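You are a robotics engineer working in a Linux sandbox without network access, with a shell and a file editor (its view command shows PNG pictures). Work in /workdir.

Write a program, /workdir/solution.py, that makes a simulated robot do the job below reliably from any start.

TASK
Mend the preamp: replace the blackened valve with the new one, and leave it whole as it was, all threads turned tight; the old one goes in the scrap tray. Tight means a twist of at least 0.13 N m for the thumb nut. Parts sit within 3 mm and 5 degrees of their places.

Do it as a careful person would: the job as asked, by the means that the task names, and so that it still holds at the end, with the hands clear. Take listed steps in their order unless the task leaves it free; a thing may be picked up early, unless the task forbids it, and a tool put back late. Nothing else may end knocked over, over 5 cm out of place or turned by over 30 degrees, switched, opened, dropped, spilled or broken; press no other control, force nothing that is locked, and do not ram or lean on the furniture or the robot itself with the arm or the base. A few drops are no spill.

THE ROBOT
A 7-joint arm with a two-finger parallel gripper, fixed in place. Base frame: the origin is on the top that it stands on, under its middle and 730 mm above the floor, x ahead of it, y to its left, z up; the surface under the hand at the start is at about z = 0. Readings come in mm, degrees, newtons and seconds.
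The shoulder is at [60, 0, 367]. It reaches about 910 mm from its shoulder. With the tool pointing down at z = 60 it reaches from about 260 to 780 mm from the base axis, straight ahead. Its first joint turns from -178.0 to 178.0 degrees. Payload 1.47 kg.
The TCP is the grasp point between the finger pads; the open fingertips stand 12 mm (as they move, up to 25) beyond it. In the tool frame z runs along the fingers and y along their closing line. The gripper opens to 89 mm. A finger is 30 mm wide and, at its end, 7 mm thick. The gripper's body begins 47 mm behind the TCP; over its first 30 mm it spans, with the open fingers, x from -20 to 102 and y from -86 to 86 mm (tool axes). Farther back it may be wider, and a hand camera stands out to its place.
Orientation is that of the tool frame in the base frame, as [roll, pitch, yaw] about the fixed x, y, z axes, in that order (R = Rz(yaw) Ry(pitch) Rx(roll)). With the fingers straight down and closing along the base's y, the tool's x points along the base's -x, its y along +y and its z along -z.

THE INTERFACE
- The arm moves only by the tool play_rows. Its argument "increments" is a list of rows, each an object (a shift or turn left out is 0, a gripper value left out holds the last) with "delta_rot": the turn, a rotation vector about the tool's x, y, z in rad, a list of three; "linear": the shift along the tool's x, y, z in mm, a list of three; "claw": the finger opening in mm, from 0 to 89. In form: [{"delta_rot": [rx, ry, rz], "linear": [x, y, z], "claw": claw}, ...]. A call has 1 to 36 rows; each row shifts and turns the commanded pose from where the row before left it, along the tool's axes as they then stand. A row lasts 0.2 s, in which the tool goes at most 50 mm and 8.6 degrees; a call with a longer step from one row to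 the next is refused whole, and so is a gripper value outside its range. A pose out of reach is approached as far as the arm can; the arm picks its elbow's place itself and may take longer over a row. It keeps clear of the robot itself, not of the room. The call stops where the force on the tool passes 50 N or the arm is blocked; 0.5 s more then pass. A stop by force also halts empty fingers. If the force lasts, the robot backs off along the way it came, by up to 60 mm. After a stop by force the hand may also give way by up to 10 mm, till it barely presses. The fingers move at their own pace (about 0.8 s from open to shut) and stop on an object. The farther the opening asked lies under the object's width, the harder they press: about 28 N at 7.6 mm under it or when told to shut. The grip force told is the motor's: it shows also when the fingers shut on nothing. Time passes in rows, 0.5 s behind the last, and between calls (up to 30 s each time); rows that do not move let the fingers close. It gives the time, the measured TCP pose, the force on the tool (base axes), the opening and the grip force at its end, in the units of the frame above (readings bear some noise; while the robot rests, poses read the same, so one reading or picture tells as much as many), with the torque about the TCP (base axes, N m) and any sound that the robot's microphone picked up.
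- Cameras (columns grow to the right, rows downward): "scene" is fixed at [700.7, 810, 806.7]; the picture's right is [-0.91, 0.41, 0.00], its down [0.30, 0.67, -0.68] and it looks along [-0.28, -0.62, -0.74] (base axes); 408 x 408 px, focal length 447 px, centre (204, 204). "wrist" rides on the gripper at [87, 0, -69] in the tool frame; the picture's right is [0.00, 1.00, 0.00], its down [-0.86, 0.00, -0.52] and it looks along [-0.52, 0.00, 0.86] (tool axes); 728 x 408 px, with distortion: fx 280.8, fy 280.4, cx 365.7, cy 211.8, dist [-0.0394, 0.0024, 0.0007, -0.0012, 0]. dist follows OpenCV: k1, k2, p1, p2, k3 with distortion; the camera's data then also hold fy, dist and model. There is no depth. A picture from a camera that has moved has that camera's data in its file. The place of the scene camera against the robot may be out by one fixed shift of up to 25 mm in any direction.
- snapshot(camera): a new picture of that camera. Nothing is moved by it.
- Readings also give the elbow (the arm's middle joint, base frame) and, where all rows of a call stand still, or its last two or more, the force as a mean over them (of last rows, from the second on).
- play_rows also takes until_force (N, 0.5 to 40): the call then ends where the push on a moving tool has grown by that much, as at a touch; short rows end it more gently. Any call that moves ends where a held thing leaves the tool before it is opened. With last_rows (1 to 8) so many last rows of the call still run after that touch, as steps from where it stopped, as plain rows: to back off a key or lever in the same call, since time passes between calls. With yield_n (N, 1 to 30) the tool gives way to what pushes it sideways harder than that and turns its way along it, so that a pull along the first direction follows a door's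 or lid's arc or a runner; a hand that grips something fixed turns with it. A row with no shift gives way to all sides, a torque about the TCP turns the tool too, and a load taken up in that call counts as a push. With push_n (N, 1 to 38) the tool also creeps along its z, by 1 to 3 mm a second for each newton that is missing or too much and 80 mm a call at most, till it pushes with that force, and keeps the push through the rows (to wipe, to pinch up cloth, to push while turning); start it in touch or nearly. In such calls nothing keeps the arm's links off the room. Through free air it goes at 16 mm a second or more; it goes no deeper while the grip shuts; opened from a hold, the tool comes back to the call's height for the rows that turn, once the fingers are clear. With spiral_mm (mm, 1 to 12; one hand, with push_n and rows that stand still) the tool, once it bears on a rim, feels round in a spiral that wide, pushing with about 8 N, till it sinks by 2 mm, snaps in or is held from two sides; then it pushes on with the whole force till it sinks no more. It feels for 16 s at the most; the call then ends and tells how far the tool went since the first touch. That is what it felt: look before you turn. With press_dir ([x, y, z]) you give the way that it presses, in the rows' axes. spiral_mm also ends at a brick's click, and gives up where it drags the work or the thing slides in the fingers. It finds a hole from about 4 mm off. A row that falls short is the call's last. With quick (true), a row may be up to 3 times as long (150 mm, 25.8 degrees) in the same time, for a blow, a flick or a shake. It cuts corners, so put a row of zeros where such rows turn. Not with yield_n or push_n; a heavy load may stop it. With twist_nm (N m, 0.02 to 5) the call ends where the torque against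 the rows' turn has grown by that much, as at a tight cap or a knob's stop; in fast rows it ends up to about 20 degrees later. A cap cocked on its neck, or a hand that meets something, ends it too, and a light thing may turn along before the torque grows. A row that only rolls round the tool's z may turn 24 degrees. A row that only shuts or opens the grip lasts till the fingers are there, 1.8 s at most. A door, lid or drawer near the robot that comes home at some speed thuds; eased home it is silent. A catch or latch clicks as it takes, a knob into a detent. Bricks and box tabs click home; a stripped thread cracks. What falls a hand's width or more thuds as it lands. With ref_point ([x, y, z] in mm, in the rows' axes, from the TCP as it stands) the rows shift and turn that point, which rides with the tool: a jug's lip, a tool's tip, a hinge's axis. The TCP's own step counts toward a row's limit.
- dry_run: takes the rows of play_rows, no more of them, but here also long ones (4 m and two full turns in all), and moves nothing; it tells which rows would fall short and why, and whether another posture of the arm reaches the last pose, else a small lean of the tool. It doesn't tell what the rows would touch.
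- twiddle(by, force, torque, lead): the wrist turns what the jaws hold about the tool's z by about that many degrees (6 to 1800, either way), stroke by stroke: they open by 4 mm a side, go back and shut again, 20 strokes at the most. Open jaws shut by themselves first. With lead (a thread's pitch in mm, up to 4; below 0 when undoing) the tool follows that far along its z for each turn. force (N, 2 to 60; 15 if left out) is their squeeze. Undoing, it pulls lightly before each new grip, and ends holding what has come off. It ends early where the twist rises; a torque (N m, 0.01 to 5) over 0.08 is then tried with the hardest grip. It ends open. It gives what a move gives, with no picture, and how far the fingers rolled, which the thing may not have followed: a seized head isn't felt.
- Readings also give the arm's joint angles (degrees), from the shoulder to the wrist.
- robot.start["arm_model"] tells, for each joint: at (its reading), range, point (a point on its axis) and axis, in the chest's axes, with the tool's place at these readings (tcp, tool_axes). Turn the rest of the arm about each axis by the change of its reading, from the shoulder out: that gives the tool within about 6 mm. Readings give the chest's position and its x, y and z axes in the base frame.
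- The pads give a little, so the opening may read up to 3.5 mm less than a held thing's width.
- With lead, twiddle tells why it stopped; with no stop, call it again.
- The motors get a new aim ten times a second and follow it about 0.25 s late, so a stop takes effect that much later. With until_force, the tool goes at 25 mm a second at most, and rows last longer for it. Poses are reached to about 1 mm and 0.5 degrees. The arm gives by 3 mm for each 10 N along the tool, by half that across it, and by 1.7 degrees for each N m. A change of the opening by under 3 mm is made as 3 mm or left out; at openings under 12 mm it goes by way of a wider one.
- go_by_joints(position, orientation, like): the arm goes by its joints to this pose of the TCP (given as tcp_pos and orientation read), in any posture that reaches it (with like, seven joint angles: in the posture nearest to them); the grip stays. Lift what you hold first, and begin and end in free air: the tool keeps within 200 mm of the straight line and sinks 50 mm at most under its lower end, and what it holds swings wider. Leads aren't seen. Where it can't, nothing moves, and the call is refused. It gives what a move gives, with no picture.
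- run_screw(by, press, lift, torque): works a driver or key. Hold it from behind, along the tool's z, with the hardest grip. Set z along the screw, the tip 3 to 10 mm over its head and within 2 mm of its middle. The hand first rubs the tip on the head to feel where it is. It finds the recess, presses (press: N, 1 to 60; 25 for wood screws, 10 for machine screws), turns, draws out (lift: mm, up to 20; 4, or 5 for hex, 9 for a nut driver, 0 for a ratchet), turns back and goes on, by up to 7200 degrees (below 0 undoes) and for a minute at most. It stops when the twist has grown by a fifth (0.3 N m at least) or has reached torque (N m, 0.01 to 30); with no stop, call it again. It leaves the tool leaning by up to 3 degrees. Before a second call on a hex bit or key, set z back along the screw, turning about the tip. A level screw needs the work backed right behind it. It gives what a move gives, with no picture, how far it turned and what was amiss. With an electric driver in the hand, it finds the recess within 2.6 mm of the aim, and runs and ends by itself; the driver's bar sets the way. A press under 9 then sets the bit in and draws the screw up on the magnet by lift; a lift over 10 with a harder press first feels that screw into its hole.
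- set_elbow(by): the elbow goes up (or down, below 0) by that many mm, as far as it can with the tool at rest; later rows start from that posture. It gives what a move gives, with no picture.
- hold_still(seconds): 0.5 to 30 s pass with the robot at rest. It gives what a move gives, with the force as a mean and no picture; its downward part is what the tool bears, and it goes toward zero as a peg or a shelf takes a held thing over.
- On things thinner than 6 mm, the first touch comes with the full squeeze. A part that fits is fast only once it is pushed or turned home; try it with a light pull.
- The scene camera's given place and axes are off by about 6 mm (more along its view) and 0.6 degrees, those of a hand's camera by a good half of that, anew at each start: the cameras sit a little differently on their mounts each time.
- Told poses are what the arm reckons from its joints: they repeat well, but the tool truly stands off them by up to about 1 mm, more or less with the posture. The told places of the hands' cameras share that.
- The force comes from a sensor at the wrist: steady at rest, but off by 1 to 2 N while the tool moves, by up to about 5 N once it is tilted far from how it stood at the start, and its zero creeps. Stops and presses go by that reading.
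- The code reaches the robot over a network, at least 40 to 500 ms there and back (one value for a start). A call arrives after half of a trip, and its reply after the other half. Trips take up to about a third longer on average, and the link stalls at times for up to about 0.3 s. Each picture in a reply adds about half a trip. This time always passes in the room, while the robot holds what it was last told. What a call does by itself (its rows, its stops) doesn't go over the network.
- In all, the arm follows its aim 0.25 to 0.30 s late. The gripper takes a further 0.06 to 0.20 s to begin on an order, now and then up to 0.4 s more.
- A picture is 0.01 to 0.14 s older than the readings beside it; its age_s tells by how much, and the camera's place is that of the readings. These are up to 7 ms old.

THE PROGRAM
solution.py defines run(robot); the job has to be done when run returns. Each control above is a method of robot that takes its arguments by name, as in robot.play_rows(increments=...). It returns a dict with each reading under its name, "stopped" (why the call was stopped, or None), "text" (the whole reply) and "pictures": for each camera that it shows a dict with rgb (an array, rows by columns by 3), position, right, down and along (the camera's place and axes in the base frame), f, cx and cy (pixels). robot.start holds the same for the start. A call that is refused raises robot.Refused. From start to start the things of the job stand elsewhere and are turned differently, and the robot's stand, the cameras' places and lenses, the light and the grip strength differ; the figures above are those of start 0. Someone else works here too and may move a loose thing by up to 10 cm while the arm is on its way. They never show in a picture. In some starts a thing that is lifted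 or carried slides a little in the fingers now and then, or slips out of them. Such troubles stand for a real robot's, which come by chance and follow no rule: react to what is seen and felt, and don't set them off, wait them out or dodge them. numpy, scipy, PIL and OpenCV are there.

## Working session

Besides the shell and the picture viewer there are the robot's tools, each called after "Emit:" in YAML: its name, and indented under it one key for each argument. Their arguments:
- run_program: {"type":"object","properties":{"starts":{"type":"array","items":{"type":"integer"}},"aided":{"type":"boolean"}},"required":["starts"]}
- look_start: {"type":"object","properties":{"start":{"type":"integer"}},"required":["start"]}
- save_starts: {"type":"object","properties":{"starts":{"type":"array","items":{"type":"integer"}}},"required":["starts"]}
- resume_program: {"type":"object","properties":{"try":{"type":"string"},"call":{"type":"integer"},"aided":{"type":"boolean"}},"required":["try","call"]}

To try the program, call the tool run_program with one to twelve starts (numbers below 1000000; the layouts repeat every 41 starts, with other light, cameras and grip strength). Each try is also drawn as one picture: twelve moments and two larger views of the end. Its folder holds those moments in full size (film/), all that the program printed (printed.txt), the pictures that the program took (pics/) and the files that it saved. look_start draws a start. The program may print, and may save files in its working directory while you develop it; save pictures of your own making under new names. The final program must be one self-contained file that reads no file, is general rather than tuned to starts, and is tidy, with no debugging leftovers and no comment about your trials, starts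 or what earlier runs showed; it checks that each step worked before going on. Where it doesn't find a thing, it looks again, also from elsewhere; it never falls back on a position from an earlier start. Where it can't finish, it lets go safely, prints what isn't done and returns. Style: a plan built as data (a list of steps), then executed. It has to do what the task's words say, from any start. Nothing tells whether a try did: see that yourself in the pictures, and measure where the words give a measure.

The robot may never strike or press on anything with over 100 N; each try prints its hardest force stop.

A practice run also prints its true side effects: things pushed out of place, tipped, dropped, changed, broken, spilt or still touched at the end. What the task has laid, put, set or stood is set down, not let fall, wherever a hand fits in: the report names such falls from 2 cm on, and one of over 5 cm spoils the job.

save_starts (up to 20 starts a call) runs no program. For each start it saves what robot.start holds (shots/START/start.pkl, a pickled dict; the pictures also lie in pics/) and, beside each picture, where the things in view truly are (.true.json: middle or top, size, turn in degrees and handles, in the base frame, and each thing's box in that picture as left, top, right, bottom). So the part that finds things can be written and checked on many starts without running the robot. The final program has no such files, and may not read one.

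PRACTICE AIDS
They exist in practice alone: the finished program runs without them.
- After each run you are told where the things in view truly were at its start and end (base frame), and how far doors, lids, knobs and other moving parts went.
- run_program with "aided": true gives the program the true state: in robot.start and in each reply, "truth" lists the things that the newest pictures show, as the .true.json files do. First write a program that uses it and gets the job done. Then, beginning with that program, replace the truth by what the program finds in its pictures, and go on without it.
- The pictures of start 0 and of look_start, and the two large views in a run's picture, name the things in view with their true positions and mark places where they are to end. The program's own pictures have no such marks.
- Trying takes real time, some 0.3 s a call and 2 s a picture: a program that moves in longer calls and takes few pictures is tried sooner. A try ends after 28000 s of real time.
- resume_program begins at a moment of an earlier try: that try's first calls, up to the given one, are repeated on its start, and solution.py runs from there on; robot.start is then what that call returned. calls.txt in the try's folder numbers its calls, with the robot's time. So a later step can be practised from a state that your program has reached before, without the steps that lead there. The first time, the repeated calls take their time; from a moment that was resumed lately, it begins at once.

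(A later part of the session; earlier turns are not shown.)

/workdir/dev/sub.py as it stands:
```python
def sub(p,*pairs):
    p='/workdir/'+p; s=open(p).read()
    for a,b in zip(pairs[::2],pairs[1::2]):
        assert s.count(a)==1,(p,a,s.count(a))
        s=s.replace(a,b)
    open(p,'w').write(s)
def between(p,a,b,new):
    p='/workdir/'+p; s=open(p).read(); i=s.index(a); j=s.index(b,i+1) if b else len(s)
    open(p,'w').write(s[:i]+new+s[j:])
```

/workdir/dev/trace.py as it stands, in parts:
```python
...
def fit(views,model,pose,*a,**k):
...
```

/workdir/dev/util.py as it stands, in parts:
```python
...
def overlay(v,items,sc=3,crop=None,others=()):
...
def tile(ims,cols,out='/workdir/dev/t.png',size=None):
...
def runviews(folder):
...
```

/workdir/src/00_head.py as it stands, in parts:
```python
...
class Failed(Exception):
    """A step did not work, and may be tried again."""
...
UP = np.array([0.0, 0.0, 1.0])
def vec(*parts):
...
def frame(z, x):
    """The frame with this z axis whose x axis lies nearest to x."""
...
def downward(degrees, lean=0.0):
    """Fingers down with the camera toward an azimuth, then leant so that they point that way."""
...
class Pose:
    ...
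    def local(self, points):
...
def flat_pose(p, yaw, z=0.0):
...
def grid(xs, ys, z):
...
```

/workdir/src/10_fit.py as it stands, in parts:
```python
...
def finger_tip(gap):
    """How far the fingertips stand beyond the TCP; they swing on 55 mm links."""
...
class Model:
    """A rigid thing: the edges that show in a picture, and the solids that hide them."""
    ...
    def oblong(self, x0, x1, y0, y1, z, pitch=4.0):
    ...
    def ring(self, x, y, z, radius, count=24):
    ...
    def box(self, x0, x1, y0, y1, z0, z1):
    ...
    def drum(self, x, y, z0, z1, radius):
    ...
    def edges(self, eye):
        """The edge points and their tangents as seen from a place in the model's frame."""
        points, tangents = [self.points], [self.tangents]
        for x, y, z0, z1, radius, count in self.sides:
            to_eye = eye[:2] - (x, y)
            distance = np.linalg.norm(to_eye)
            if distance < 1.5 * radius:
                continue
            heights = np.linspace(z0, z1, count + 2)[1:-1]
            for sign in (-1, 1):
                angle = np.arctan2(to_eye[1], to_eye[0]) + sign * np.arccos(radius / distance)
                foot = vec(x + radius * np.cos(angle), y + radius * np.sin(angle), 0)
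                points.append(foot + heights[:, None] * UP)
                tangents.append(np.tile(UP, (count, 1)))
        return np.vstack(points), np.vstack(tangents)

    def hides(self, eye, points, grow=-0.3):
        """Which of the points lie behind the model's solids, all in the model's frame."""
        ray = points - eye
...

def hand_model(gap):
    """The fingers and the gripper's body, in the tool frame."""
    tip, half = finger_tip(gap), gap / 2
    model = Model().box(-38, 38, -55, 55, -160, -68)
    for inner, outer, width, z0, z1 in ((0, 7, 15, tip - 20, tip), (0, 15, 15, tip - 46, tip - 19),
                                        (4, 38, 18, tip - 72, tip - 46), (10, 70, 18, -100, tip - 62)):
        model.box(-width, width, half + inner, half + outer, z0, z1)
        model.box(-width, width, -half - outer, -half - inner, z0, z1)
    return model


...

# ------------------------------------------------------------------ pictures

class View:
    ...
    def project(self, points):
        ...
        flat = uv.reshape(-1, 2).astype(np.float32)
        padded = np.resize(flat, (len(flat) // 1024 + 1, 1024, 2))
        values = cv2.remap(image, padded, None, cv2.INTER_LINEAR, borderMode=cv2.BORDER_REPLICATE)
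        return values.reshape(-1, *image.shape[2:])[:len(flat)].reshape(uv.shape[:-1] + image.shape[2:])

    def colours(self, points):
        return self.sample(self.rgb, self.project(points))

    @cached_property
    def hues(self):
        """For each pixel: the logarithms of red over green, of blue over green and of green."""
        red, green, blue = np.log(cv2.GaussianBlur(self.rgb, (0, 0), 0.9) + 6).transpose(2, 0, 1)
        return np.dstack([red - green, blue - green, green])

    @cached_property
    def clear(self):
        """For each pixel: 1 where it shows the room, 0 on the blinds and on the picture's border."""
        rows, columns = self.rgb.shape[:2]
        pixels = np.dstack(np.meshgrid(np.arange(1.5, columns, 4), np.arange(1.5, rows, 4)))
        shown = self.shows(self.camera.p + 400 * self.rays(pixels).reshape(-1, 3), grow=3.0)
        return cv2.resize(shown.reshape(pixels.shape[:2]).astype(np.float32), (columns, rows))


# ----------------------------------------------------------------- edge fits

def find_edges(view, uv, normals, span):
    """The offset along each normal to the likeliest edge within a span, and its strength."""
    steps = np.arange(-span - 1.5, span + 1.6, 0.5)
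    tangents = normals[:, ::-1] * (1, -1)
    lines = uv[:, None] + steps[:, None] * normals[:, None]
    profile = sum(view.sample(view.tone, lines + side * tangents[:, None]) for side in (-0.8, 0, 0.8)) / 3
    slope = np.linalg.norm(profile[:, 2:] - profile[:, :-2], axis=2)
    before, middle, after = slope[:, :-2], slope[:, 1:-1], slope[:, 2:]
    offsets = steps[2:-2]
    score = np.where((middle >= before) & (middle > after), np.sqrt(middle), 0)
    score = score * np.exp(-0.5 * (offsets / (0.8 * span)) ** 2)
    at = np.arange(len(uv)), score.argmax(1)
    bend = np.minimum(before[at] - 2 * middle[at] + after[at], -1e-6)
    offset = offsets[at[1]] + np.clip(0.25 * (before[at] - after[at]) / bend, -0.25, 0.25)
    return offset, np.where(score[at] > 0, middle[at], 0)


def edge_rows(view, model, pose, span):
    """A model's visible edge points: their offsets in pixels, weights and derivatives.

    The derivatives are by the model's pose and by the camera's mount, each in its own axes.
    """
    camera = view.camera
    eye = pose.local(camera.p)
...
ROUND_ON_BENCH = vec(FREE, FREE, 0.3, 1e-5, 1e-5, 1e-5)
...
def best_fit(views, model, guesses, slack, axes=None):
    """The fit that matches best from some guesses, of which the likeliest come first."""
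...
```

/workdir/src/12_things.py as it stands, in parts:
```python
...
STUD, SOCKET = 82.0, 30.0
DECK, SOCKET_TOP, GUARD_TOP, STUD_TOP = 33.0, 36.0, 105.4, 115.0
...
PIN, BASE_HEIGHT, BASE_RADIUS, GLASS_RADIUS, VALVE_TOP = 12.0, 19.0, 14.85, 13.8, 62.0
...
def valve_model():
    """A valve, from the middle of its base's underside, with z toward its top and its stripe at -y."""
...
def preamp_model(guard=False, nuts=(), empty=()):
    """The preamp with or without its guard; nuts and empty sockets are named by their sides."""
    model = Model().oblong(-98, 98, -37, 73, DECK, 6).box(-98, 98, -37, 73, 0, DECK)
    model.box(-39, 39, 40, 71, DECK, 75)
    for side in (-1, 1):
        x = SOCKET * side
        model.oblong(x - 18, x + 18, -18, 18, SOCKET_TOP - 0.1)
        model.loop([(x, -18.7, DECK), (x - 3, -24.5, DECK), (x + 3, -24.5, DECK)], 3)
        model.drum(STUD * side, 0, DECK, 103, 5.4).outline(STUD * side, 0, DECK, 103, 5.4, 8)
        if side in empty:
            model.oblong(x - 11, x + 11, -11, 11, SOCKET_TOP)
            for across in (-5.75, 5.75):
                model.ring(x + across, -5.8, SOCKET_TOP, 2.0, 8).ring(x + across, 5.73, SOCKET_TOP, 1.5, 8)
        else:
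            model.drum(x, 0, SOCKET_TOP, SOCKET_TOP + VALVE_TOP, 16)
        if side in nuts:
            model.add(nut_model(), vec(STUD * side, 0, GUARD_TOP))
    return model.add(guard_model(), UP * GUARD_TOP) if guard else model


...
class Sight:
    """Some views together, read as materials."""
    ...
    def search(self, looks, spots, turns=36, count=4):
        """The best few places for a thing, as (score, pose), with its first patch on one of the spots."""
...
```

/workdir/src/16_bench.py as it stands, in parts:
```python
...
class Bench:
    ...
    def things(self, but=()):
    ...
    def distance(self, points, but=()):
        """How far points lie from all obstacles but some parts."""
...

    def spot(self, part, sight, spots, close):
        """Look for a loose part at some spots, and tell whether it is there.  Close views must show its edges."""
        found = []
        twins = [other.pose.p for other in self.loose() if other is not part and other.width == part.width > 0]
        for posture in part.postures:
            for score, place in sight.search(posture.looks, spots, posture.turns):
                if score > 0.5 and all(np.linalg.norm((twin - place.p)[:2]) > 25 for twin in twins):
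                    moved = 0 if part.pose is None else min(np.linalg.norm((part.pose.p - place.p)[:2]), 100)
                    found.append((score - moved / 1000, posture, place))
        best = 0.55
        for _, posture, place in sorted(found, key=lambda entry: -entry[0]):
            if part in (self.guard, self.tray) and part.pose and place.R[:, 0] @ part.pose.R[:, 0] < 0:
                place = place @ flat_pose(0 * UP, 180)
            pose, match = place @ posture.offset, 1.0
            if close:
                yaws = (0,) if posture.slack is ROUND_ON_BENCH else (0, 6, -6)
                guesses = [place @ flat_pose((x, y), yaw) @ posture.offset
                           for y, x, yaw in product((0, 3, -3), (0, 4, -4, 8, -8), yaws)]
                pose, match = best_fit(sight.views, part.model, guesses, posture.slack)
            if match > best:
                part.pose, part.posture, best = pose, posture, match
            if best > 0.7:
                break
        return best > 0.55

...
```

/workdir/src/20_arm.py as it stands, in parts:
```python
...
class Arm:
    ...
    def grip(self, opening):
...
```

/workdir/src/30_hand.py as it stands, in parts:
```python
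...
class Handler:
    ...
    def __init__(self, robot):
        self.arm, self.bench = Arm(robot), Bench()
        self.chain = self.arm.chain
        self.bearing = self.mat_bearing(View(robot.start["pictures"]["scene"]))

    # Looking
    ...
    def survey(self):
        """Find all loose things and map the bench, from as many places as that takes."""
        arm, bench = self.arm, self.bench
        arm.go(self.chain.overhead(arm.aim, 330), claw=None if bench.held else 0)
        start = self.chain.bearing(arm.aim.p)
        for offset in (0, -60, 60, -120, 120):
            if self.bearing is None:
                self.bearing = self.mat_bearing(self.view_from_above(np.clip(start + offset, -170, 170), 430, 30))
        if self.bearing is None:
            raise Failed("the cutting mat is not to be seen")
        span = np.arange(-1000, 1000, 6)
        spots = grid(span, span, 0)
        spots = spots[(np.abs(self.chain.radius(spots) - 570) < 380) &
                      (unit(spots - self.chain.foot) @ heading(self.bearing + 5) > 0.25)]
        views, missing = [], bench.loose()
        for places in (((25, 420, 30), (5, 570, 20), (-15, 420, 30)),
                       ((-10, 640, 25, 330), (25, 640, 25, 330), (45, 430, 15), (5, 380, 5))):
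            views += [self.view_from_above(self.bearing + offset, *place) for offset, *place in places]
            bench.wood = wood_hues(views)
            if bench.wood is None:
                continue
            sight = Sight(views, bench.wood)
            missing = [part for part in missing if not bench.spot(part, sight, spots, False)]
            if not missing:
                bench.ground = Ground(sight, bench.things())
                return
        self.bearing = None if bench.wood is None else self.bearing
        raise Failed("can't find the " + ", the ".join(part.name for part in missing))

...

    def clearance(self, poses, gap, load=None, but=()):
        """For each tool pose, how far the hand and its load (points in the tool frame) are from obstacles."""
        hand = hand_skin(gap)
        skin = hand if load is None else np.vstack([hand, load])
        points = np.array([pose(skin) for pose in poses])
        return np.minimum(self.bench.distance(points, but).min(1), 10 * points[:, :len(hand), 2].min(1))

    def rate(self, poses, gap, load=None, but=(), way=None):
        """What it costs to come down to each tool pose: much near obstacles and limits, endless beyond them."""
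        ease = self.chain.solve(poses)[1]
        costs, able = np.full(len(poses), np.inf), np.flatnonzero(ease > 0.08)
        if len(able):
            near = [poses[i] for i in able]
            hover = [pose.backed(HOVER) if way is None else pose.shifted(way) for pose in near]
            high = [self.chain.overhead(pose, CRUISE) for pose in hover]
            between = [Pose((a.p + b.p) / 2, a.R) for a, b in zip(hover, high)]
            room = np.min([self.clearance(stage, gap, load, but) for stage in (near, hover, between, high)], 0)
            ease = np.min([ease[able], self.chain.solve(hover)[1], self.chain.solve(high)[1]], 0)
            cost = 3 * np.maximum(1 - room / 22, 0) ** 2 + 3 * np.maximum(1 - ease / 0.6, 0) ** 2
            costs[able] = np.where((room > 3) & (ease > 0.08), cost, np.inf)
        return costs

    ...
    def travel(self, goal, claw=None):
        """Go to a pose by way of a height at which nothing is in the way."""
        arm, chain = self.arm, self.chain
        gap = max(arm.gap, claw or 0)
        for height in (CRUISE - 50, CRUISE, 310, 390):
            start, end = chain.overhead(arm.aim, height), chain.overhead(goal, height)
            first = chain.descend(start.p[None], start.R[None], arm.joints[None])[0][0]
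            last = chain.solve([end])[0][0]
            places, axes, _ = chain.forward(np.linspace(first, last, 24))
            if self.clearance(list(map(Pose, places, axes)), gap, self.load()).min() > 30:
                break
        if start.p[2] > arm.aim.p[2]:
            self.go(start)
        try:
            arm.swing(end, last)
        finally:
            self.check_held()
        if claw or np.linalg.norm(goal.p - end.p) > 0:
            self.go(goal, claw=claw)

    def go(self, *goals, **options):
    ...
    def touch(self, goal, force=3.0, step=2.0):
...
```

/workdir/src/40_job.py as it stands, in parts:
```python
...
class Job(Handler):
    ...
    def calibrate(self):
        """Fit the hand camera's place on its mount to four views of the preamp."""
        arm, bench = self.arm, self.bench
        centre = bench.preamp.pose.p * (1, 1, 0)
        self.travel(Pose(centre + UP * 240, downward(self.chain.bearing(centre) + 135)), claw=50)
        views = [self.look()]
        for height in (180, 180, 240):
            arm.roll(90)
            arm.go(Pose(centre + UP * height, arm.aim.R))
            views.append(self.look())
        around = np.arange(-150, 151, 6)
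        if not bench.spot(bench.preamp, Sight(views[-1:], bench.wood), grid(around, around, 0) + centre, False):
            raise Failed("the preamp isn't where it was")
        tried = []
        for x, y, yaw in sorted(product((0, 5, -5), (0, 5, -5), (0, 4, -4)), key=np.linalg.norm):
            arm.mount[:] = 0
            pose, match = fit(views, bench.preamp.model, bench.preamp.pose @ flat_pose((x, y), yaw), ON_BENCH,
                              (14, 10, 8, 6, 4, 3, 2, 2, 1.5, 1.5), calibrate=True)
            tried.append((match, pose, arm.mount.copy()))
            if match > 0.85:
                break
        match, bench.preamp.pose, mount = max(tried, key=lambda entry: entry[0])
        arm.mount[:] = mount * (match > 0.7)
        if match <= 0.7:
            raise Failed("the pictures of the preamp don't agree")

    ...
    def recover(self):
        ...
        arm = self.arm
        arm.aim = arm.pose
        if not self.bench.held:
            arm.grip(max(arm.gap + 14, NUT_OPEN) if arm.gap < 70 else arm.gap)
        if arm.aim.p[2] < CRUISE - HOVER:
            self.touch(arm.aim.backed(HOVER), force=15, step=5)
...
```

Emit:
run_program:
  starts: [0,5,7]
  aided: true

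```text
start 0: the program ran to its end; ended at 358 s after 174 calls; force stops 2, the hardest at 73 N; side effects: preamp chassis is still touched; picture: runs/025_start0/film.png
truly, at the start (base frame, mm): valve preamp middle [554.0, 371.0, 58.0], turned -114.0 degrees; valve guard middle [538.0, 379.0, 100.0], turned -114.0 degrees; valve middle [550.0, 406.0, 61.0], turned -114.0 degrees; valve middle [405.0, 238.0, 15.0], turned 122.0 degrees; thumb nut middle [570.0, 454.0, 112.0], turned -114.0 degrees; thumb nut middle [505.0, 304.0, 112.0], turned -114.0 degrees; blackened valve middle [526.0, 351.0, 61.0], turned -114.0 degrees; scrap tray top [498.0, 67.0, 4.0], turned 67.0 degrees
truly, at the end (base frame, mm): valve preamp middle [553.0, 372.0, 58.0], turned -113.0 degrees; valve guard middle [599.0, 136.0, 5.0], turned 150.0 degrees; valve middle [549.0, 406.0, 61.0], turned -113.0 degrees; valve middle [405.0, 238.0, 15.0], turned 122.0 degrees; thumb nut middle [600.0, 211.0, 7.0], turned -117.0 degrees; thumb nut middle [643.0, 287.0, 7.0], turned -115.0 degrees; blackened valve middle [493.0, 66.0, 19.0], turned 87.0 degrees; scrap tray top [498.0, 67.0, 4.0], turned 67.0 degrees; scrap tray middle [498.0, 67.0, 13.0], turned 67.0 degrees; valve block middle [716.0, 225.0, 10.0], turned -135.0 degrees; noise module middle [424.0, -109.0, 26.0], turned -138.0 degrees; preamp leaflet middle [726.0, -43.0, 133.0], turned -129.0 degrees
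Trying to take off the left thumb nut: the left thumb nut slipped out of the jaws.
Trying to take off the right thumb nut: the right thumb nut slipped out of the jaws.
Trying to fit the new valve: the arm was stopped on its way: stopped in row 4: the force on the tool passed its limit at 50 N (the readings are from after the stop); the commanded pose is now the measured one.
Trying to fit the new valve: the arm was stopped on its way: stopped in row 4: the force on the tool passed its limit at 73 N (the readings are from after the stop); the commanded pose is now the measured one.
Not done: fit the new valve; put the guard back; screw on the left thumb nut; screw on the right thumb nut; slide the preamp back.

start 5: the program ran to its end; ended at 354 s after 205 calls; force stops 0; side effects: none; picture: runs/025_start5/film.png
truly, at the start (base frame, mm): valve preamp middle [612.0, 388.0, 58.0], turned -111.0 degrees; valve guard middle [595.0, 395.0, 100.0], turned -111.0 degrees; valve middle [605.0, 423.0, 61.0], turned -111.0 degrees; valve middle [750.0, 200.0, 15.0], turned -69.0 degrees; thumb nut middle [623.0, 471.0, 112.0], turned -111.0 degrees; thumb nut middle [566.0, 318.0, 112.0], turned -111.0 degrees; blackened valve middle [584.0, 367.0, 61.0], turned -111.0 degrees; scrap tray top [632.0, 142.0, 4.0], turned 33.0 degrees; scrap tray middle [632.0, 142.0, 13.0], turned 33.0 degrees; noise module middle [530.0, -3.0, 26.0], turned -138.0 degrees
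truly, at the end (base frame, mm): valve preamp middle [588.0, 374.0, 58.0], turned -110.0 degrees; valve guard middle [435.0, 210.0, 5.0], turned 135.0 degrees; valve middle [581.0, 408.0, 61.0], turned -110.0 degrees; valve middle [478.0, 347.0, 37.0], turned 139.0 degrees; thumb nut middle [450.0, 285.0, 7.0], turned 115.0 degrees; thumb nut middle [510.0, 225.0, 7.0], turned -160.0 degrees; blackened valve middle [621.0, 152.0, 19.0], turned -164.0 degrees; scrap tray top [632.0, 142.0, 4.0], turned 33.0 degrees; noise module middle [530.0, -3.0, 26.0], turned -138.0 degrees; modular synth case middle [351.0, -68.0, 22.0], turned -135.0 degrees; scrap tray middle [632.0, 142.0, 13.0], turned 33.0 degrees
Trying to fit the new valve: the new valve stands out of reach.
Trying to fit the new valve: the new valve lies out of reach.
Not done: fit the new valve; put the guard back; screw on the left thumb nut; screw on the right thumb nut; slide the preamp back.

start 7: the program ran to its end; ended at 400 s after 234 calls; force stops 0; side effects: none; picture: runs/025_start7/film.png
truly, at the start (base frame, mm): valve preamp middle [364.0, 92.0, 58.0], turned -115.0 degrees; valve guard middle [348.0, 99.0, 100.0], turned -115.0 degrees; valve middle [361.0, 127.0, 61.0], turned -115.0 degrees; valve middle [508.0, 270.0, 15.0], turned 103.0 degrees; thumb nut middle [383.0, 174.0, 112.0], turned -115.0 degrees; thumb nut middle [314.0, 25.0, 112.0], turned -115.0 degrees; blackened valve middle [335.0, 72.0, 61.0], turned -115.0 degrees; scrap tray top [495.0, -35.0, 4.0], turned -135.0 degrees; noise module middle [424.0, -109.0, 26.0], turned -138.0 degrees; scrap tray middle [495.0, -35.0, 13.0], turned -135.0 degrees; preamp leaflet middle [720.0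, -82.0, 133.0], turned -135.0 degrees; modular synth case middle [245.0, -175.0, 22.0], turned -135.0 degrees; modular synth leaflet middle [406.0, -420.0, 133.0], turned -135.0 degrees
truly, at the end (base frame, mm): valve preamp middle [364.0, 92.0, 58.0], turned -115.0 degrees; valve guard middle [630.0, 121.0, 5.0], turned 90.0 degrees; valve middle [360.0, 127.0, 61.0], turned -115.0 degrees; valve middle [511.0, 182.0, 37.0], turned 37.0 degrees; thumb nut middle [512.0, 105.0, 7.0], turned -61.0 degrees; thumb nut middle [555.0, 61.0, 7.0], turned -84.0 degrees; blackened valve middle [478.0, -56.0, 19.0], turned -134.0 degrees; scrap tray top [495.0, -35.0, 4.0], turned -135.0 degrees; scrap tray middle [495.0, -35.0, 13.0], turned -135.0 degrees; noise module middle [424.0, -109.0, 26.0], turned -138.0 degrees; preamp leaflet middle [720.0, -82.0, 133.0], turned -135.0 degrees
Trying to fit the new valve: the new valve doesn't stand where it was put.
Trying to fit the new valve: the new valve lies out of reach.
Not done: fit the new valve; put the guard back; screw on the left thumb nut; screw on the right thumb nut; slide the preamp back.
```

```bash
cd /workdir && sed -n '/== fit the new/,$p' runs/025_start0/trace.txt | cut -c1-190 | head -20; grep -n -B3 -A3 "FAILED.*slipped" runs/025_start0/trace.txt | cut -c1-220; dev/tr 025 5 '== fit the new' 80 170 | tail -n +22 | head -24
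```

```text
== fit the new valve 10
#162 331.70 swing<travel<approach  [438.8, 285.0, 180.5] az -125.40 q7 168 F [-0.4, -0.5, -0.1] Mz 0.01 gap 40.30  
#163 333.40 travel<approach<pick_up  [441.8, 290.0, 92.1] az -126.50 q7 170 F [-1.0, 0.0, 1.0] Mz 0.02 gap 50.50 STOP stopped in row 4: the force on the tool passed its limit at 50 N (the re
   FAILED the arm was stopped on its way: stopped in row 4: the force on the tool passed its limit at 50 N (the readings are from after the stop); the commanded pose is now the measured one
#164 334.80 grip<recover  [441.3, 289.5, 92.6] az -126.40 q7 170 F [-0.7, -0.7, 0.1] Mz 0.02 gap 64.50  stops so far: 1, the hardest at 50 N
#165 337.60 touch<touch<recover {'until_force': 15} [460.9, 317.2, 122.2] az -126.40 q7 168 F [-0.4, -0.6, -0.1] Mz 0.00 gap 64.50  stops so far: 1, the hardest at 50 N
#166 339.20 survey<recover  [461.6, 317.2, 239.4] az -126.40 q7 163 F [-0.6, -0.6, 0.0] Mz 0.02 gap 0.00  stops so far: 1, the hardest at 50 N
#167 343.30 swing<view_from_above<survey  [376.8, 275.7, 390.4] az 41.00 q7 0 F [0.2, 0.0, -0.1] Mz 0.01 gap 0.00  stops so far: 1, the hardest at 50 N
#168 look
#169 346.10 swing<view_from_above<survey  [592.2, 205.1, 390.2] az 21.00 q7 0 F [0.2, -0.5, 0.0] Mz 0.04 gap 0.00  stops so far: 1, the hardest at 50 N
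#170 look
#171 348.20 swing<view_from_above<survey  [478.3, 7.4, 389.7] az 0.60 q7 0 F [0.4, -0.1, -0.4] Mz 0.01 gap 0.00  stops so far: 1, the hardest at 50 N
#172 look
   search [(0.95, [538, 383]), (0.76, [532, 366]), (0.73, [549, 402]), (0.7, [634, 329])]
   seen preamp True [537.82 382.81   0.  ] -116.00 err [1.  2.9] true z 58.0 yaw -113.0 tilt 0
   search [(0.82, [494, 66]), (0.63, [502, 42]), (0.63, [506, 92]), (0.62, [463, 59])]
   seen scrap tray True [494.   65.5   0. ] 67.00 err [-4.  -1.5] true z 4.0 yaw 67.0 tilt None
   search [(0.98, [598, 136]), (0.83, [564, 154]), (0.77, [543, 166]), (0.71, [631, 117])]
   seen guard True [597.5 136.   10.1] 150.00 err [-1.5  0. ] true z 5.0 yaw 150.0 tilt 0
   search [(0.86, [641, 287]), (0.85, [598, 211]), (0.44, [848, -30]), (0.29, [811, 50])]
77-#58 118.90 travel<park<put_aside  [569.2, 452.7, 183.6] az -168.30 q7 -138 F [-0.2, 0.0, -0.6] Mz 0.01 gap 18.90  
78-#59 124.00 swing<travel<park  [599.8, 210.2, 179.4] az -44.70 q7 65 F [-0.1, 0.0, -0.1] Mz 0.00 gap 0.00 STOP the held thing left the tool; the commanded pose is now the measured one heard: thud
79-   FAILED the arm was stopped on its way: the held thing left the tool; the commanded pose is now the measured one
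80:   FAILED the left thumb nut slipped out of the jaws
81-#60 125.50 grip<recover  [599.9, 210.4, 179.4] az -44.70 q7 65 F [-0.1, 0.0, 0.0] Mz 0.01 gap 31.90  
82-#61 128.30 touch<touch<recover {'until_force': 15} [599.8, 210.2, 224.9] az -44.70 q7 65 F [0.1, -0.1, 0.1] Mz -0.01 gap 31.90  
83-#62 129.60 survey<recover  [599.7, 210.2, 329.6] az -44.70 q7 66 F [0.0, 0.2, -0.3] Mz 0.00 gap 0.00  
--
142-#108 230.70 swing<travel<park  [644.9, 285.7, 180.1] az -44.80 q7 70 F [0.0, -0.5, -0.2] Mz 0.01 gap 20.10  
143-#109 232.70 travel<park<put_aside  [645.4, 285.3, 73.8] az -44.80 q7 70 F [0.3, 0.0, 0.1] Mz 0.01 gap 0.00 STOP stopped in row 3: the held thing left the tool; the commanded pose is now the measured one 
144-   FAILED the arm was stopped on its way: stopped in row 3: the held thing left the tool; the commanded pose is now the measured one
145:   FAILED the right thumb nut slipped out of the jaws
146-#110 234.80 grip<recover  [645.2, 285.2, 73.6] az -44.80 q7 70 F [0.3, 0.0, 0.0] Mz 0.02 gap 31.90  
147-#111 237.60 touch<touch<recover {'until_force': 15} [644.8, 285.0, 118.2] az -44.80 q7 70 F [0.2, -0.2, -0.1] Mz 0.01 gap 31.90  
148-#112 239.70 survey<recover  [645.0, 285.0, 329.8] az -44.80 q7 70 F [-0.2, -0.2, 0.7] Mz 0.01 gap 0.00  
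#192 look
 fit 64 match 0.81 moved [-1.39 0.71 -0.07] [ 0. 0. -0.]
 search [(0.67,[488,360]),(0.53,[360,257]),(0.5,[390,225]),(0.44,[377,294])]
 search [(0.66,[481,342]),(0.55,[494,361]),(0.4,[562,394]),(0.35,[422,286])]
 best(45) 64 match 0.63 moved [-4.86 -7.91 -0.12] [ 6.43 0.12 -0.17]
 best(15) 64 match 0.82 moved [-2.38 4.55 -0.05] [-0. -0. -0.]
 seen new valve True [478.57 346.39 11.95] 60.50 err [ 0.6 -0.6] true z 37.0 yaw 139.0 tilt 0
 stripe 77.82 138.32 [-110.0,139.0]
#196 look
 fit 64 match 0.73 moved [-0.73 0.26 0.13] [-0. -0. 0.]
 search [(0.63,[590,400]),(0.61,[488,349]),(0.51,[399,214]),(0.48,[448,228])]
 search [(0.78,[582,419]),(0.67,[475,347]),(0.52,[564,401]),(0.38,[459,235])]
 best(15) 64 match 0.78 moved [ 1.09 -1.52 -0. ] [ 0. -0. -0.]
 seen new valve True [582.66 417.97 12. ] -80.50 err [ 1.7 10. ] true z 61.0 yaw -110.0 tilt 0
 FAILED the new valve stands out of reach
#197 343.80 grip<recover [478.3,346.2,111.0] az -1.70 q7 41 F [0.3,-0.2,0.4] Mz -0.01 gap 60.00 
#198 346.20 touch<touch<recover uf15 [478.2,346.2,155.9] az -1.70 q7 41 F [0.4,-0.3,0.2] Mz -0.01 gap 60.00 
#201 look
#203 look
#205 look
 search [(0.92,[570,376]),(0.78,[576,392]),(0.7,[587,406]),(0.6,[675,340])]
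 seen preamp True [570.32 376.31 0. ] -109.50 err [-0.7 -3.7] true z 58.0 yaw -110.0 tilt 0
 search [(0.83,[638,140]),(0.67,[664,131]),(0.64,[638,172]),(0.63,[630,110])]
 seen scrap tray True [637.5 140.5 0. ] 33.00 err [ 5.5 -1.5] true z 4.0 yaw 33.0 tilt None
```

View /workdir/runs/025_start0/film.png

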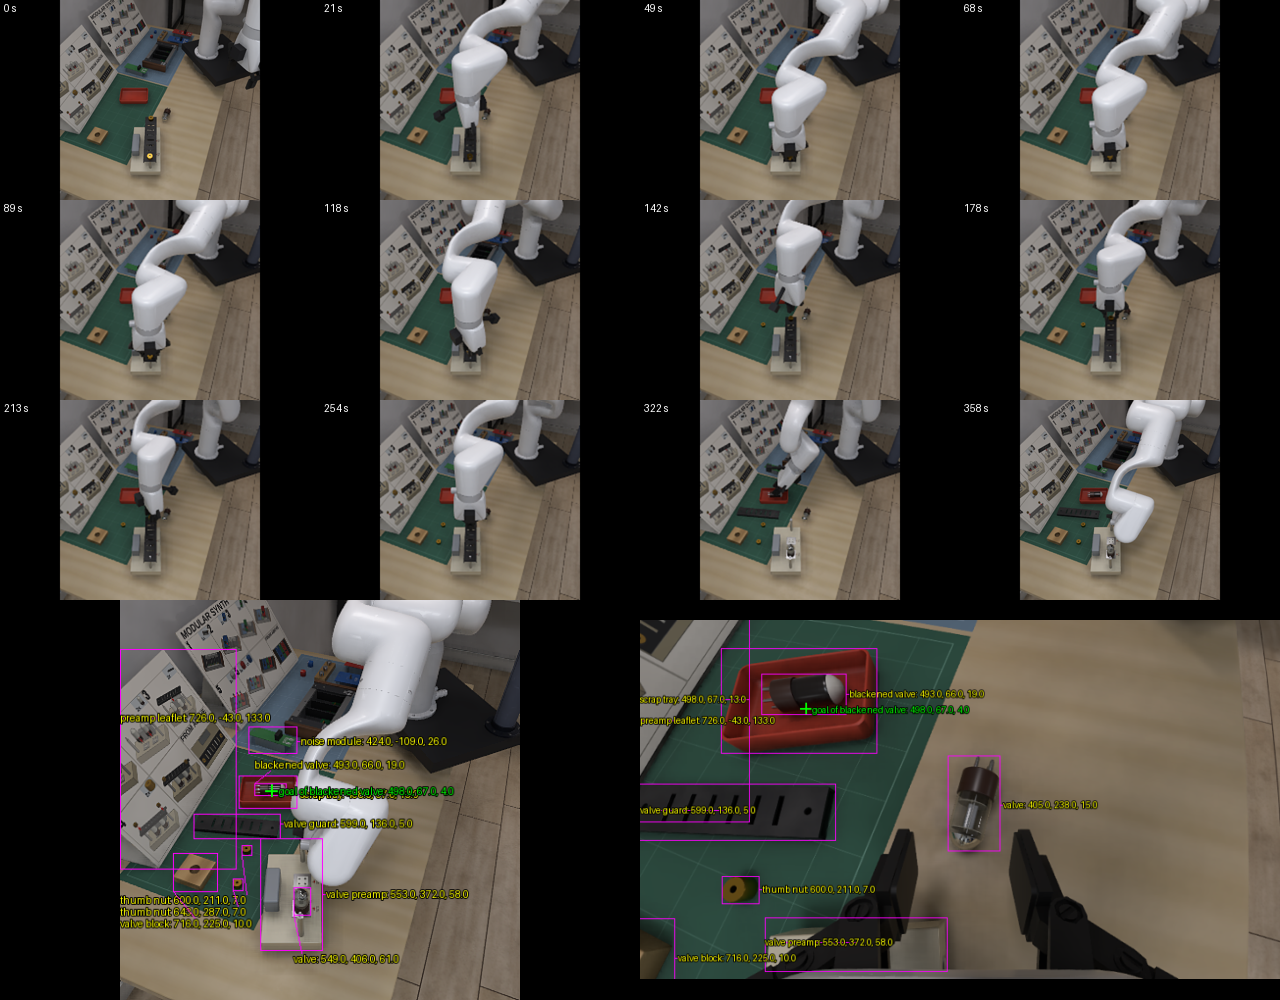

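```bash
cd /workdir && cat > /tmp/v.py <<'EOF'
exec(open('/workdir/dev/util.py').read())
ims=[]
for run in ('024_start0','024_start5','024_start7','025_start5','025_start7'):
    V=runviews('/workdir/runs/'+run); c=0
    for n,v in V.items():
        P=v.parts['new valve']
        if P and P.tilt<10 and v.r['held'] is None and np.linalg.norm(v.tool.p-P.p)<130 and c<2:
            c+=1
            Q,m=fit([v],valve_model(),flat_pose(P.p,0,PIN),ROUND_ON_BENCH,(6,4,3,2,2,1.5))
            T=[t for t in v.r['truth'] if t['name']=='valve' and t['centre'][2]<45]
            uv=v.project(P((0,0,30))[None])[0]; print(run,n,m,Q.p,T and T[0]['centre'])
            x,y=int(uv[0]),int(uv[1]); ims.append(overlay(v,[(valve_model(),Q)],5,(max(x-36,0),max(y-48,0),x+36,y+55)))
tile(ims,4)
EOF
python /tmp/v.py; dev/tr 025 7 '== fit the new' 80 170 | tail -n +30 | head -20
```

```text
024_start0 225 0.835820895522388 [387.77 210.28  11.92] [389.0, 211.0, 37.0]
024_start5 191 0.8955223880597015 [478.87 361.19  11.95] [478.0, 362.0, 37.0]
024_start7 198 0.7164179104477612 [511.05 181.58  12.03] [511.0, 181.0, 37.0]
025_start5 192 0.835820895522388 [478.62 346.36  11.94] [478.0, 347.0, 37.0]
025_start5 196 0.746268656716418 [478.06 346.65  12.1 ] [478.0, 347.0, 37.0]
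025_start7 217 0.6911764705882353 [511.09 181.12  12.03] [511.0, 182.0, 37.0]
025_start7 221 0.8636363636363636 [511.45 182.04  12.01] [511.0, 182.0, 37.0]
#203 353.50 pick_up<stand_new_valve<fit_new_valve [508.5,237.1,54.5] az -59.50 q7 149 F [-0.4,0.3,-0.9] Mz 0.03 gap 27.30 
#204 look
 best(1) 64 match 1.00 moved [-1.31 -0.03 -1. ] [ 0. -0.54 0. ]
 grasp [16.4 1.15 48.86] [-179.92 37.44 0.12]
#208 look
#209 363.30 touch<touch<set_down uf5 [520.7,192.7,69.5] az 45.00 q7 -13 F [-0.3,0.6,-0.1] Mz 0.08 gap 27.30 
#210 365.10 touch<touch<set_down uf3.0 [520.8,192.3,62.2] az 45.10 q7 -12 F [-0.6,0.7,0.4] Mz 0.09 gap 27.30 STOP touch@6
#211 365.90 set_down<park<stand_new_valve [520.8,192.7,63.2] az 45.10 q7 -12 F [-0.1,0.5,-0.6] Mz 0.06 gap 27.30 
#212 367.10 grip<set_down<park [520.7,192.6,63.2] az 45.10 q7 -12 F [0.0,0.5,-0.1] Mz 0.05 gap 50.00 
#213 368.30 set_down<park<stand_new_valve [539.5,211.6,97.8] az 45.10 q7 -13 F [-0.3,0.7,-0.3] Mz 0.08 gap 50.00 
#217 look
 fit 64 match 0.68 moved [0.98 1.16 0. ] [ 0. -0. -0.]
 search [(0.53,[520,188]),(0.45,[488,142]),(0.27,[454,39])]
 search [(0.51,[510,180]),(0.42,[478,168]),(0.23,[482,144]),(0.15,[482,53])]
 best(45) 64 match 0.59 moved [-2.94 -5.34 0.03] [-6.42 0.18 0.17]
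 best(15) 64 match 0.83 moved [ 0.49 2.48 -0.16] [0. 0. 0.]
 seen new valve True [510.49 182.06 11.84] 59.50 err [-0.5 0.1] true z 37.0 yaw 37.0 tilt 0
 stripe None None [-115.0,37.0]
#221 look
 fit 64 match 0.85 moved [ 0.97 -0. -0.01] [-0. 0. -0.]
```

View /workdir/dev/t.png

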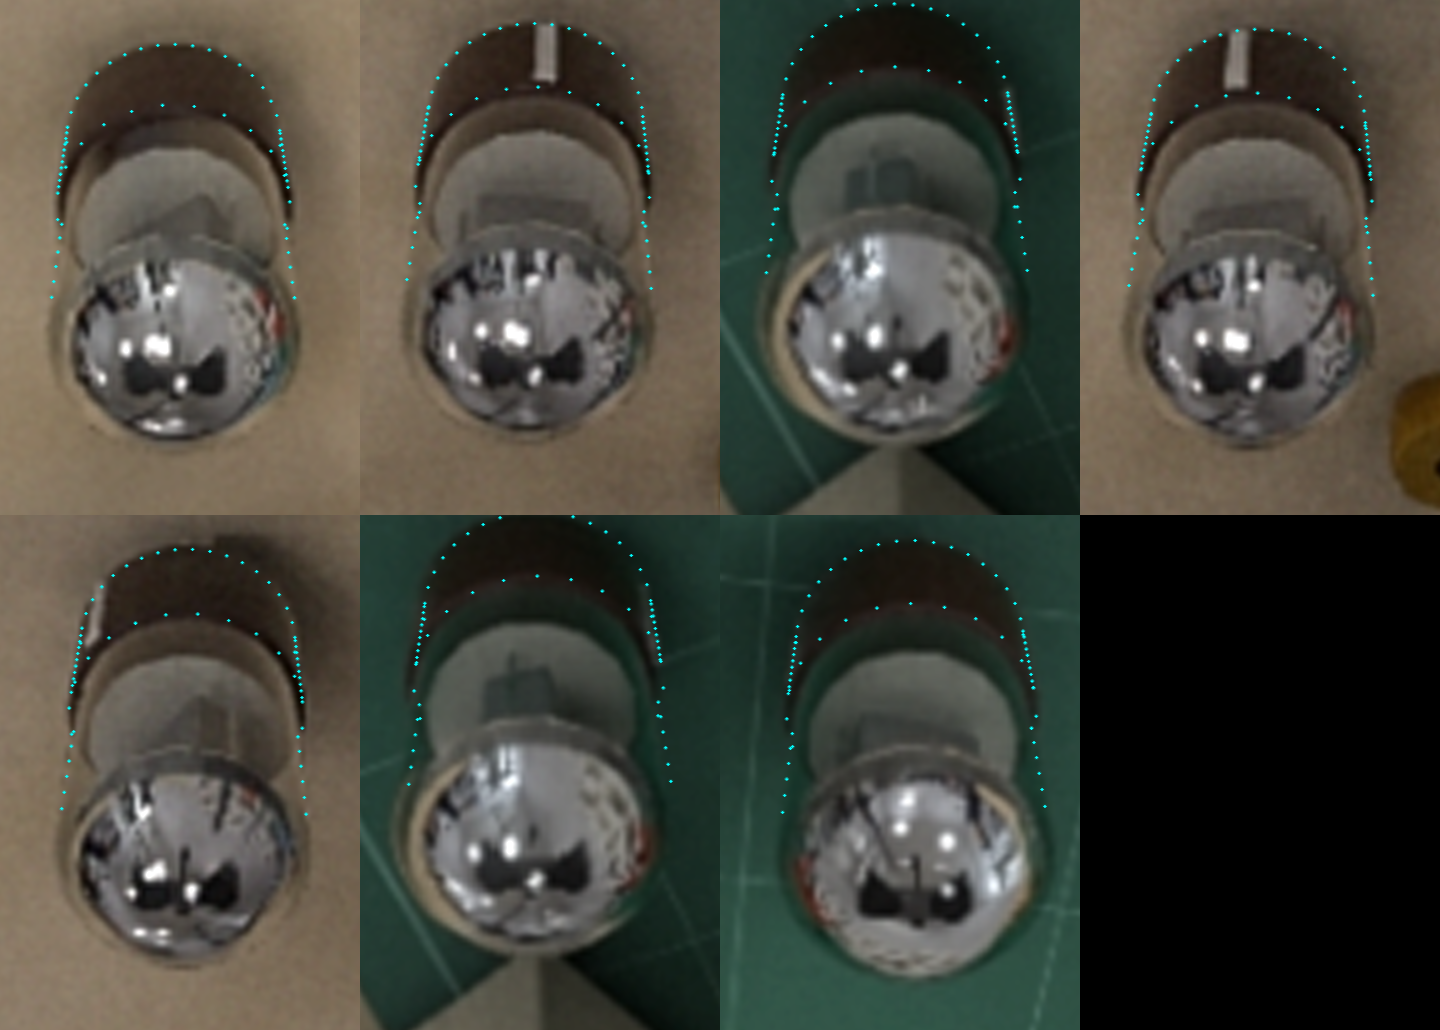

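```bash
cd /workdir && cat > /tmp/e.py <<'EOF'
import sys; sys.path.insert(0,'/workdir/dev')
from sub import *
between('src/10_fit.py','def hand_model','# ------------------------------------------------------------------ pictures','''    @cached_property
    def rims(self):
        """Points along the upper edges of the solids."""
        outline = Model()
        for low, high in self.boxes:
            outline.oblong(low[0], high[0], low[1], high[1], high[2], 10)
        for x, y, _, z, radius in self.drums:
            outline.ring(x, y, z, radius, 8)
        return outline.points

    @cached_property
    def middle(self):
        skin = self.skin(20)
        return (skin.min(0) + skin.max(0)) / 2


def hand_model(gap):
    """The fingers and the gripper's body as they stand in the hand camera's way, in the tool frame."""
    tip, half = finger_tip(gap), gap / 2
    model = Model().box(-38, 38, -55, 55, -160, -68)
    for inner, outer, width, z0, z1 in ((0, 7, 15, tip - 20, tip), (0, 15, 15, tip - 46, tip - 19),
                                        (4, 38, 18, tip - 72, tip - 46), (10, 70, 18, -100, tip - 62)):
        model.box(-width, width, half + inner, half + outer, z0, z1)
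        model.box(-width, width, -half - outer, -half - inner, z0, z1)
    return model


def hand_bulk(gap):
    """The room that the fingers take up, and that of the gripper with its camera and the wrist."""
    tip, half = finger_tip(gap), gap / 2
    fingers = Model()
    body = (Model().box(-38, 38, -62, 62, -160, -68).box(78, 132, -20, 20, -110, -62)
            .box(38, 110, -20, 20, -160, -100).box(-60, -33, -25, 25, -135, -98).drum(0, 0, -320, -160, 60)
            .box(-20, 20, -half - 42, half + 42, -77, tip - 46))
    for side in (-1, 1):
        fingers.box(-15, 15, *sorted(side * (half + vec(0, 7))), tip - 20, tip)
        fingers.box(-15, 15, *sorted(side * (half + vec(0, 15))), tip - 46, tip - 19)
    return fingers, body


def hand_skin(gap):
    fingers, body = hand_bulk(gap)
    return np.vstack([fingers.skin(15), body.skin(32)])


''',)
s=open('/workdir/src/10_fit.py').read().replace("        return np.vstack(points)\n\n\n    @cached","        return np.vstack(points)\n\n    @cached"); open('/workdir/src/10_fit.py','w').write(s)
sub('src/12_things.py',"        model.drum(STUD * side, 0, DECK, 103, 5.4).outline(STUD * side, 0, DECK, 103, 5.4, 8)\n",
"        model.drum(STUD * side, 0, DECK, 103, 5.4).outline(STUD * side, 0, DECK, 103, 5.4, 8)\n        model.drum(STUD * side, 0, 103, STUD_TOP, 2.2)\n")
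between('src/30_hand.py','    def clearance','    def rate','''    def clearance(self, poses, gap, load=None, but=()):
        """For each tool pose, how far the hand and its load (points in the tool frame) are from obstacles."""
        hand = hand_skin(gap)
        skin = hand if load is None else np.vstack([hand, load])
        points = np.array([pose(skin) for pose in poses])
        gaps = [self.bench.distance(points, but), 10 * points[:, :len(hand), 2]]
        rims = np.vstack([pose(model.rims) for model, pose in self.bench.things(but)] + [-1000 * UP])
        rims = np.array([pose.local(rims) for pose in poses])
        return np.hstack(gaps + [solid.distance(rims) for solid in hand_bulk(gap)]).min(1)

''')
sub('src/30_hand.py','''            costs[able] = np.where((room > 3) & (ease > 0.08), cost, np.inf)
''','''            for bad in self.shunned:
                cost += [2 * (np.linalg.norm(pose.p - bad.p) < 40 and np.linalg.norm(pose.R - bad.R) < 0.4) for pose in hover]
            costs[able] = np.where((room > 3) & (ease > 0.08), cost, np.inf)
''','''        if claw or np.linalg.norm(goal.p - end.p) > 0:
            self.go(goal, claw=claw)
''','''        if claw and abs(claw - arm.gap) > 2:
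            arm.grip(claw)
        if np.linalg.norm(goal.p - end.p) > 0 and self.touch(goal, force=10, step=5):
            raise Failed("the hand met something on its way down")
''','''        gap = max(arm.gap, claw or 0)
''','''        self.headed_for, gap = goal, max(arm.gap, claw or 0)
''','''        self.chain = self.arm.chain
''','''        self.chain = self.arm.chain
        self.headed_for, self.shunned = self.arm.aim, []
''')
sub('src/40_job.py','''        arm.aim = arm.pose
        if not self.bench.held:''','''        arm.aim = arm.pose
        self.shunned.append(self.headed_for)
        if not self.bench.held:''')
between('src/16_bench.py','    def spot(self',None,'''    def overlaps(self, part, pose):
        """Whether a part at this pose would stand in another thing."""
        core = pose((part.model.skin(20) + part.model.middle) / 2)
        return any((model.distance(other.local(core)) < 1).mean() > 0.25 for model, other in self.things([part]))

    def sightings(self, part, sight, spots):
        """The postures and level frames that a part's colours suggest at some spots, the likeliest first."""
        found = []
        for posture in part.postures:
            for score, place in sight.search(posture.looks, spots, posture.turns):
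                if score > 0.5 and not self.overlaps(part, place @ posture.offset):
                    if part.pose:
                        score -= min(np.linalg.norm((part.pose.p - place.p)[:2]), 100) / 1000
                        if part in (self.guard, self.tray) and place.R[:, 0] @ part.pose.R[:, 0] < 0:
                            place = place @ flat_pose(0 * UP, 180)
                    found.append((score, posture, place))
        return [entry[1:] for entry in sorted(found, key=lambda entry: -entry[0])]

    def spot(self, part, sight, spots):
        """Look for a loose part at some spots by its colours, and tell whether it is there."""
        for posture, place in self.sightings(part, sight, spots):
            part.pose, part.posture = place @ posture.offset, posture
            return True
        return False

    def confirm(self, part, view):
        """Bring a loose part's pose up to date by its edges in a close view; tell whether it is still near there."""
        guess = part.place @ part.posture.offset
        best = *fit([view], part.model, guess, part.posture.slack, (6, 4, 3, 2, 2, 1.5)), part.posture
        if best[1] < (0.75 if part is self.preamp else 0.9):
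            around = np.arange(-140, 141, 4)
            spots = grid(around, around, 0) + part.pose.p * (1, 1, 0)
            for posture, place in self.sightings(part, Sight([view], self.wood), spots):
                yaws = (0,) if posture.slack is ROUND_ON_BENCH else (0, 6, -6)
                guesses = [place @ flat_pose((x, y), yaw) @ posture.offset
                           for y, x, yaw in product((0, 3, -3), (0, 4, -4, 8, -8), yaws)]
                best = max(best, (*best_fit([view], part.model, guesses, posture.slack), posture), key=lambda entry: entry[1])
                if best[1] > 0.75:
                    break
        if best[1] > 0.55:
            part.pose, _, part.posture = best
        return best[1] > 0.55
''')
sub('src/30_hand.py',"bench.spot(part, sight, spots, False)","bench.spot(part, sight, spots)")
sub('src/40_job.py',"+ centre, False):","+ centre):")
EOF
python /tmp/e.py; dev/mk.sh 2; cat > /tmp/v.py <<'EOF'
exec(open('/workdir/dev/util.py').read())
P=flat_pose((538,379),-114); m=preamp_model(False,(),(1,))
for z in (100,92,85,78,70):
  for lean in (55,):
    T=Pose(vec(441.8,290,z),downward(-126.5,lean)); print(z,[s.distance(T.local(P(m.rims))).min().round(1) for s in hand_bulk(50)], m.distance(P.local(T(hand_skin(50)))).min().round(1), T.local(P((82,0,115))))
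print(len(hand_skin(50)),len(m.rims))
EOF
python /tmp/v.py
```

```text
100 [np.float64(15.8), np.float64(0.0)] 2.1 [-15.65 -42.14 -48.5 ]
92 [np.float64(18.5), np.float64(0.0)] 1.4 [ -9.1  -42.14 -53.09]
85 [np.float64(22.5), np.float64(0.0)] 0.0 [ -3.36 -42.14 -57.11]
78 [np.float64(26.5), np.float64(0.0)] 0.0 [  2.37 -42.14 -61.12]
70 [np.float64(31.1), np.float64(0.0)] 0.0 [  8.92 -42.14 -65.71]
334 120
```

Emit:
run_program:
  starts: [0,5,7]
  aided: true

```text
start 0: the program ran to its end; ended at 583 s after 310 calls; force stops 0; side effects: none; picture: runs/026_start0/film.png
truly, at the start (base frame, mm): valve preamp middle [554.0, 371.0, 58.0], turned -114.0 degrees; valve guard middle [538.0, 379.0, 100.0], turned -114.0 degrees; valve middle [550.0, 406.0, 61.0], turned -114.0 degrees; valve middle [405.0, 238.0, 15.0], turned 122.0 degrees; thumb nut middle [570.0, 454.0, 112.0], turned -114.0 degrees; thumb nut middle [505.0, 304.0, 112.0], turned -114.0 degrees; blackened valve middle [526.0, 351.0, 61.0], turned -114.0 degrees; scrap tray top [498.0, 67.0, 4.0], turned 67.0 degrees
truly, at the end (base frame, mm): valve preamp middle [553.0, 372.0, 58.0], turned -114.0 degrees; valve guard middle [601.0, 135.0, 5.0], turned 150.0 degrees; valve middle [549.0, 406.0, 61.0], turned -114.0 degrees; valve middle [465.0, 212.0, 37.0], turned 97.0 degrees; thumb nut middle [600.0, 211.0, 7.0], turned -117.0 degrees; thumb nut middle [643.0, 287.0, 7.0], turned -106.0 degrees; blackened valve middle [497.0, 71.0, 19.0], turned 74.0 degrees; scrap tray top [499.0, 67.0, 4.0], turned 67.0 degrees; scrap tray middle [499.0, 67.0, 13.0], turned 67.0 degrees; preamp leaflet middle [726.0, -43.0, 133.0], turned -129.0 degrees; noise module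 middle [424.0, -109.0, 26.0], turned -138.0 degrees
Trying to take off the left thumb nut: the left thumb nut slipped out of the jaws.
Trying to fit the new valve: the new valve doesn't go into its place.
Trying to fit the new valve: the new valve lies out of reach.
Not done: fit the new valve; put the guard back; screw on the left thumb nut; screw on the right thumb nut; slide the preamp back.

start 5: the program ran to its end; ended at 443 s after 234 calls; force stops 0; side effects: none; picture: runs/026_start5/film.png
truly, at the start (base frame, mm): valve preamp middle [612.0, 388.0, 58.0], turned -111.0 degrees; valve guard middle [595.0, 395.0, 100.0], turned -111.0 degrees; valve middle [605.0, 423.0, 61.0], turned -111.0 degrees; valve middle [750.0, 200.0, 15.0], turned -69.0 degrees; thumb nut middle [623.0, 471.0, 112.0], turned -111.0 degrees; thumb nut middle [566.0, 318.0, 112.0], turned -111.0 degrees; blackened valve middle [584.0, 367.0, 61.0], turned -111.0 degrees; scrap tray top [632.0, 142.0, 4.0], turned 33.0 degrees; scrap tray middle [632.0, 142.0, 13.0], turned 33.0 degrees; noise module middle [530.0, -3.0, 26.0], turned -138.0 degrees
truly, at the end (base frame, mm): valve preamp middle [589.0, 374.0, 58.0], turned -110.0 degrees; valve guard middle [435.0, 210.0, 5.0], turned -45.0 degrees; valve middle [582.0, 408.0, 61.0], turned -110.0 degrees; valve middle [674.0, 239.0, 37.0], turned 170.0 degrees; thumb nut middle [450.0, 285.0, 7.0], turned 117.0 degrees; thumb nut middle [510.0, 225.0, 7.0], turned -150.0 degrees; blackened valve middle [638.0, 138.0, 19.0], turned 48.0 degrees; scrap tray top [632.0, 142.0, 4.0], turned 33.0 degrees; noise module middle [530.0, -3.0, 26.0], turned -138.0 degrees; modular synth case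 middle [351.0, -68.0, 22.0], turned -135.0 degrees; scrap tray middle [632.0, 142.0, 13.0], turned 33.0 degrees
Trying to fit the new valve: the stripe on the new valve is not to be seen.
Trying to fit the new valve: the new valve lies out of reach.
Not done: fit the new valve; put the guard back; screw on the left thumb nut; screw on the right thumb nut; slide the preamp back.

start 7: the program ran to its end; ended at 675 s after 398 calls; force stops 0; side effects: none; picture: runs/026_start7/film.png
truly, at the start (base frame, mm): valve preamp middle [364.0, 92.0, 58.0], turned -115.0 degrees; valve guard middle [348.0, 99.0, 100.0], turned -115.0 degrees; valve middle [361.0, 127.0, 61.0], turned -115.0 degrees; valve middle [508.0, 270.0, 15.0], turned 103.0 degrees; thumb nut middle [383.0, 174.0, 112.0], turned -115.0 degrees; thumb nut middle [314.0, 25.0, 112.0], turned -115.0 degrees; blackened valve middle [335.0, 72.0, 61.0], turned -115.0 degrees; scrap tray top [495.0, -35.0, 4.0], turned -135.0 degrees; noise module middle [424.0, -109.0, 26.0], turned -138.0 degrees; scrap tray middle [495.0, -35.0, 13.0], turned -135.0 degrees; preamp leaflet middle [720.0, -82.0, 133.0], turned -135.0 degrees; modular synth case middle [245.0, -175.0, 22.0], turned -135.0 degrees; modular synth leaflet middle [406.0, -420.0, 133.0], turned -135.0 degrees
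truly, at the end (base frame, mm): valve preamp middle [364.0, 93.0, 58.0], turned -115.0 degrees; valve guard middle [631.0, 149.0, 5.0], turned -75.0 degrees; valve middle [360.0, 127.0, 61.0], turned -115.0 degrees; valve middle [525.0, 182.0, 37.0], turned -173.0 degrees; thumb nut middle [513.0, 105.0, 7.0], turned -72.0 degrees; thumb nut middle [555.0, 61.0, 7.0], turned 99.0 degrees; blackened valve middle [480.0, -58.0, 18.0], turned -132.0 degrees; scrap tray top [495.0, -35.0, 4.0], turned -135.0 degrees; scrap tray middle [495.0, -35.0, 13.0], turned -135.0 degrees; noise module middle [424.0, -109.0, 26.0], turned -138.0 degrees; preamp leaflet middle [720.0, -82.0, 133.0], turned -135.0 degrees
Trying to take off the right thumb nut: the right thumb nut doesn't come off.
Trying to fit the new valve: the new valve doesn't go into its place.
Trying to fit the new valve: the new valve lies out of reach.
Not done: fit the new valve; put the guard back; screw on the left thumb nut; screw on the right thumb nut; slide the preamp back.
```

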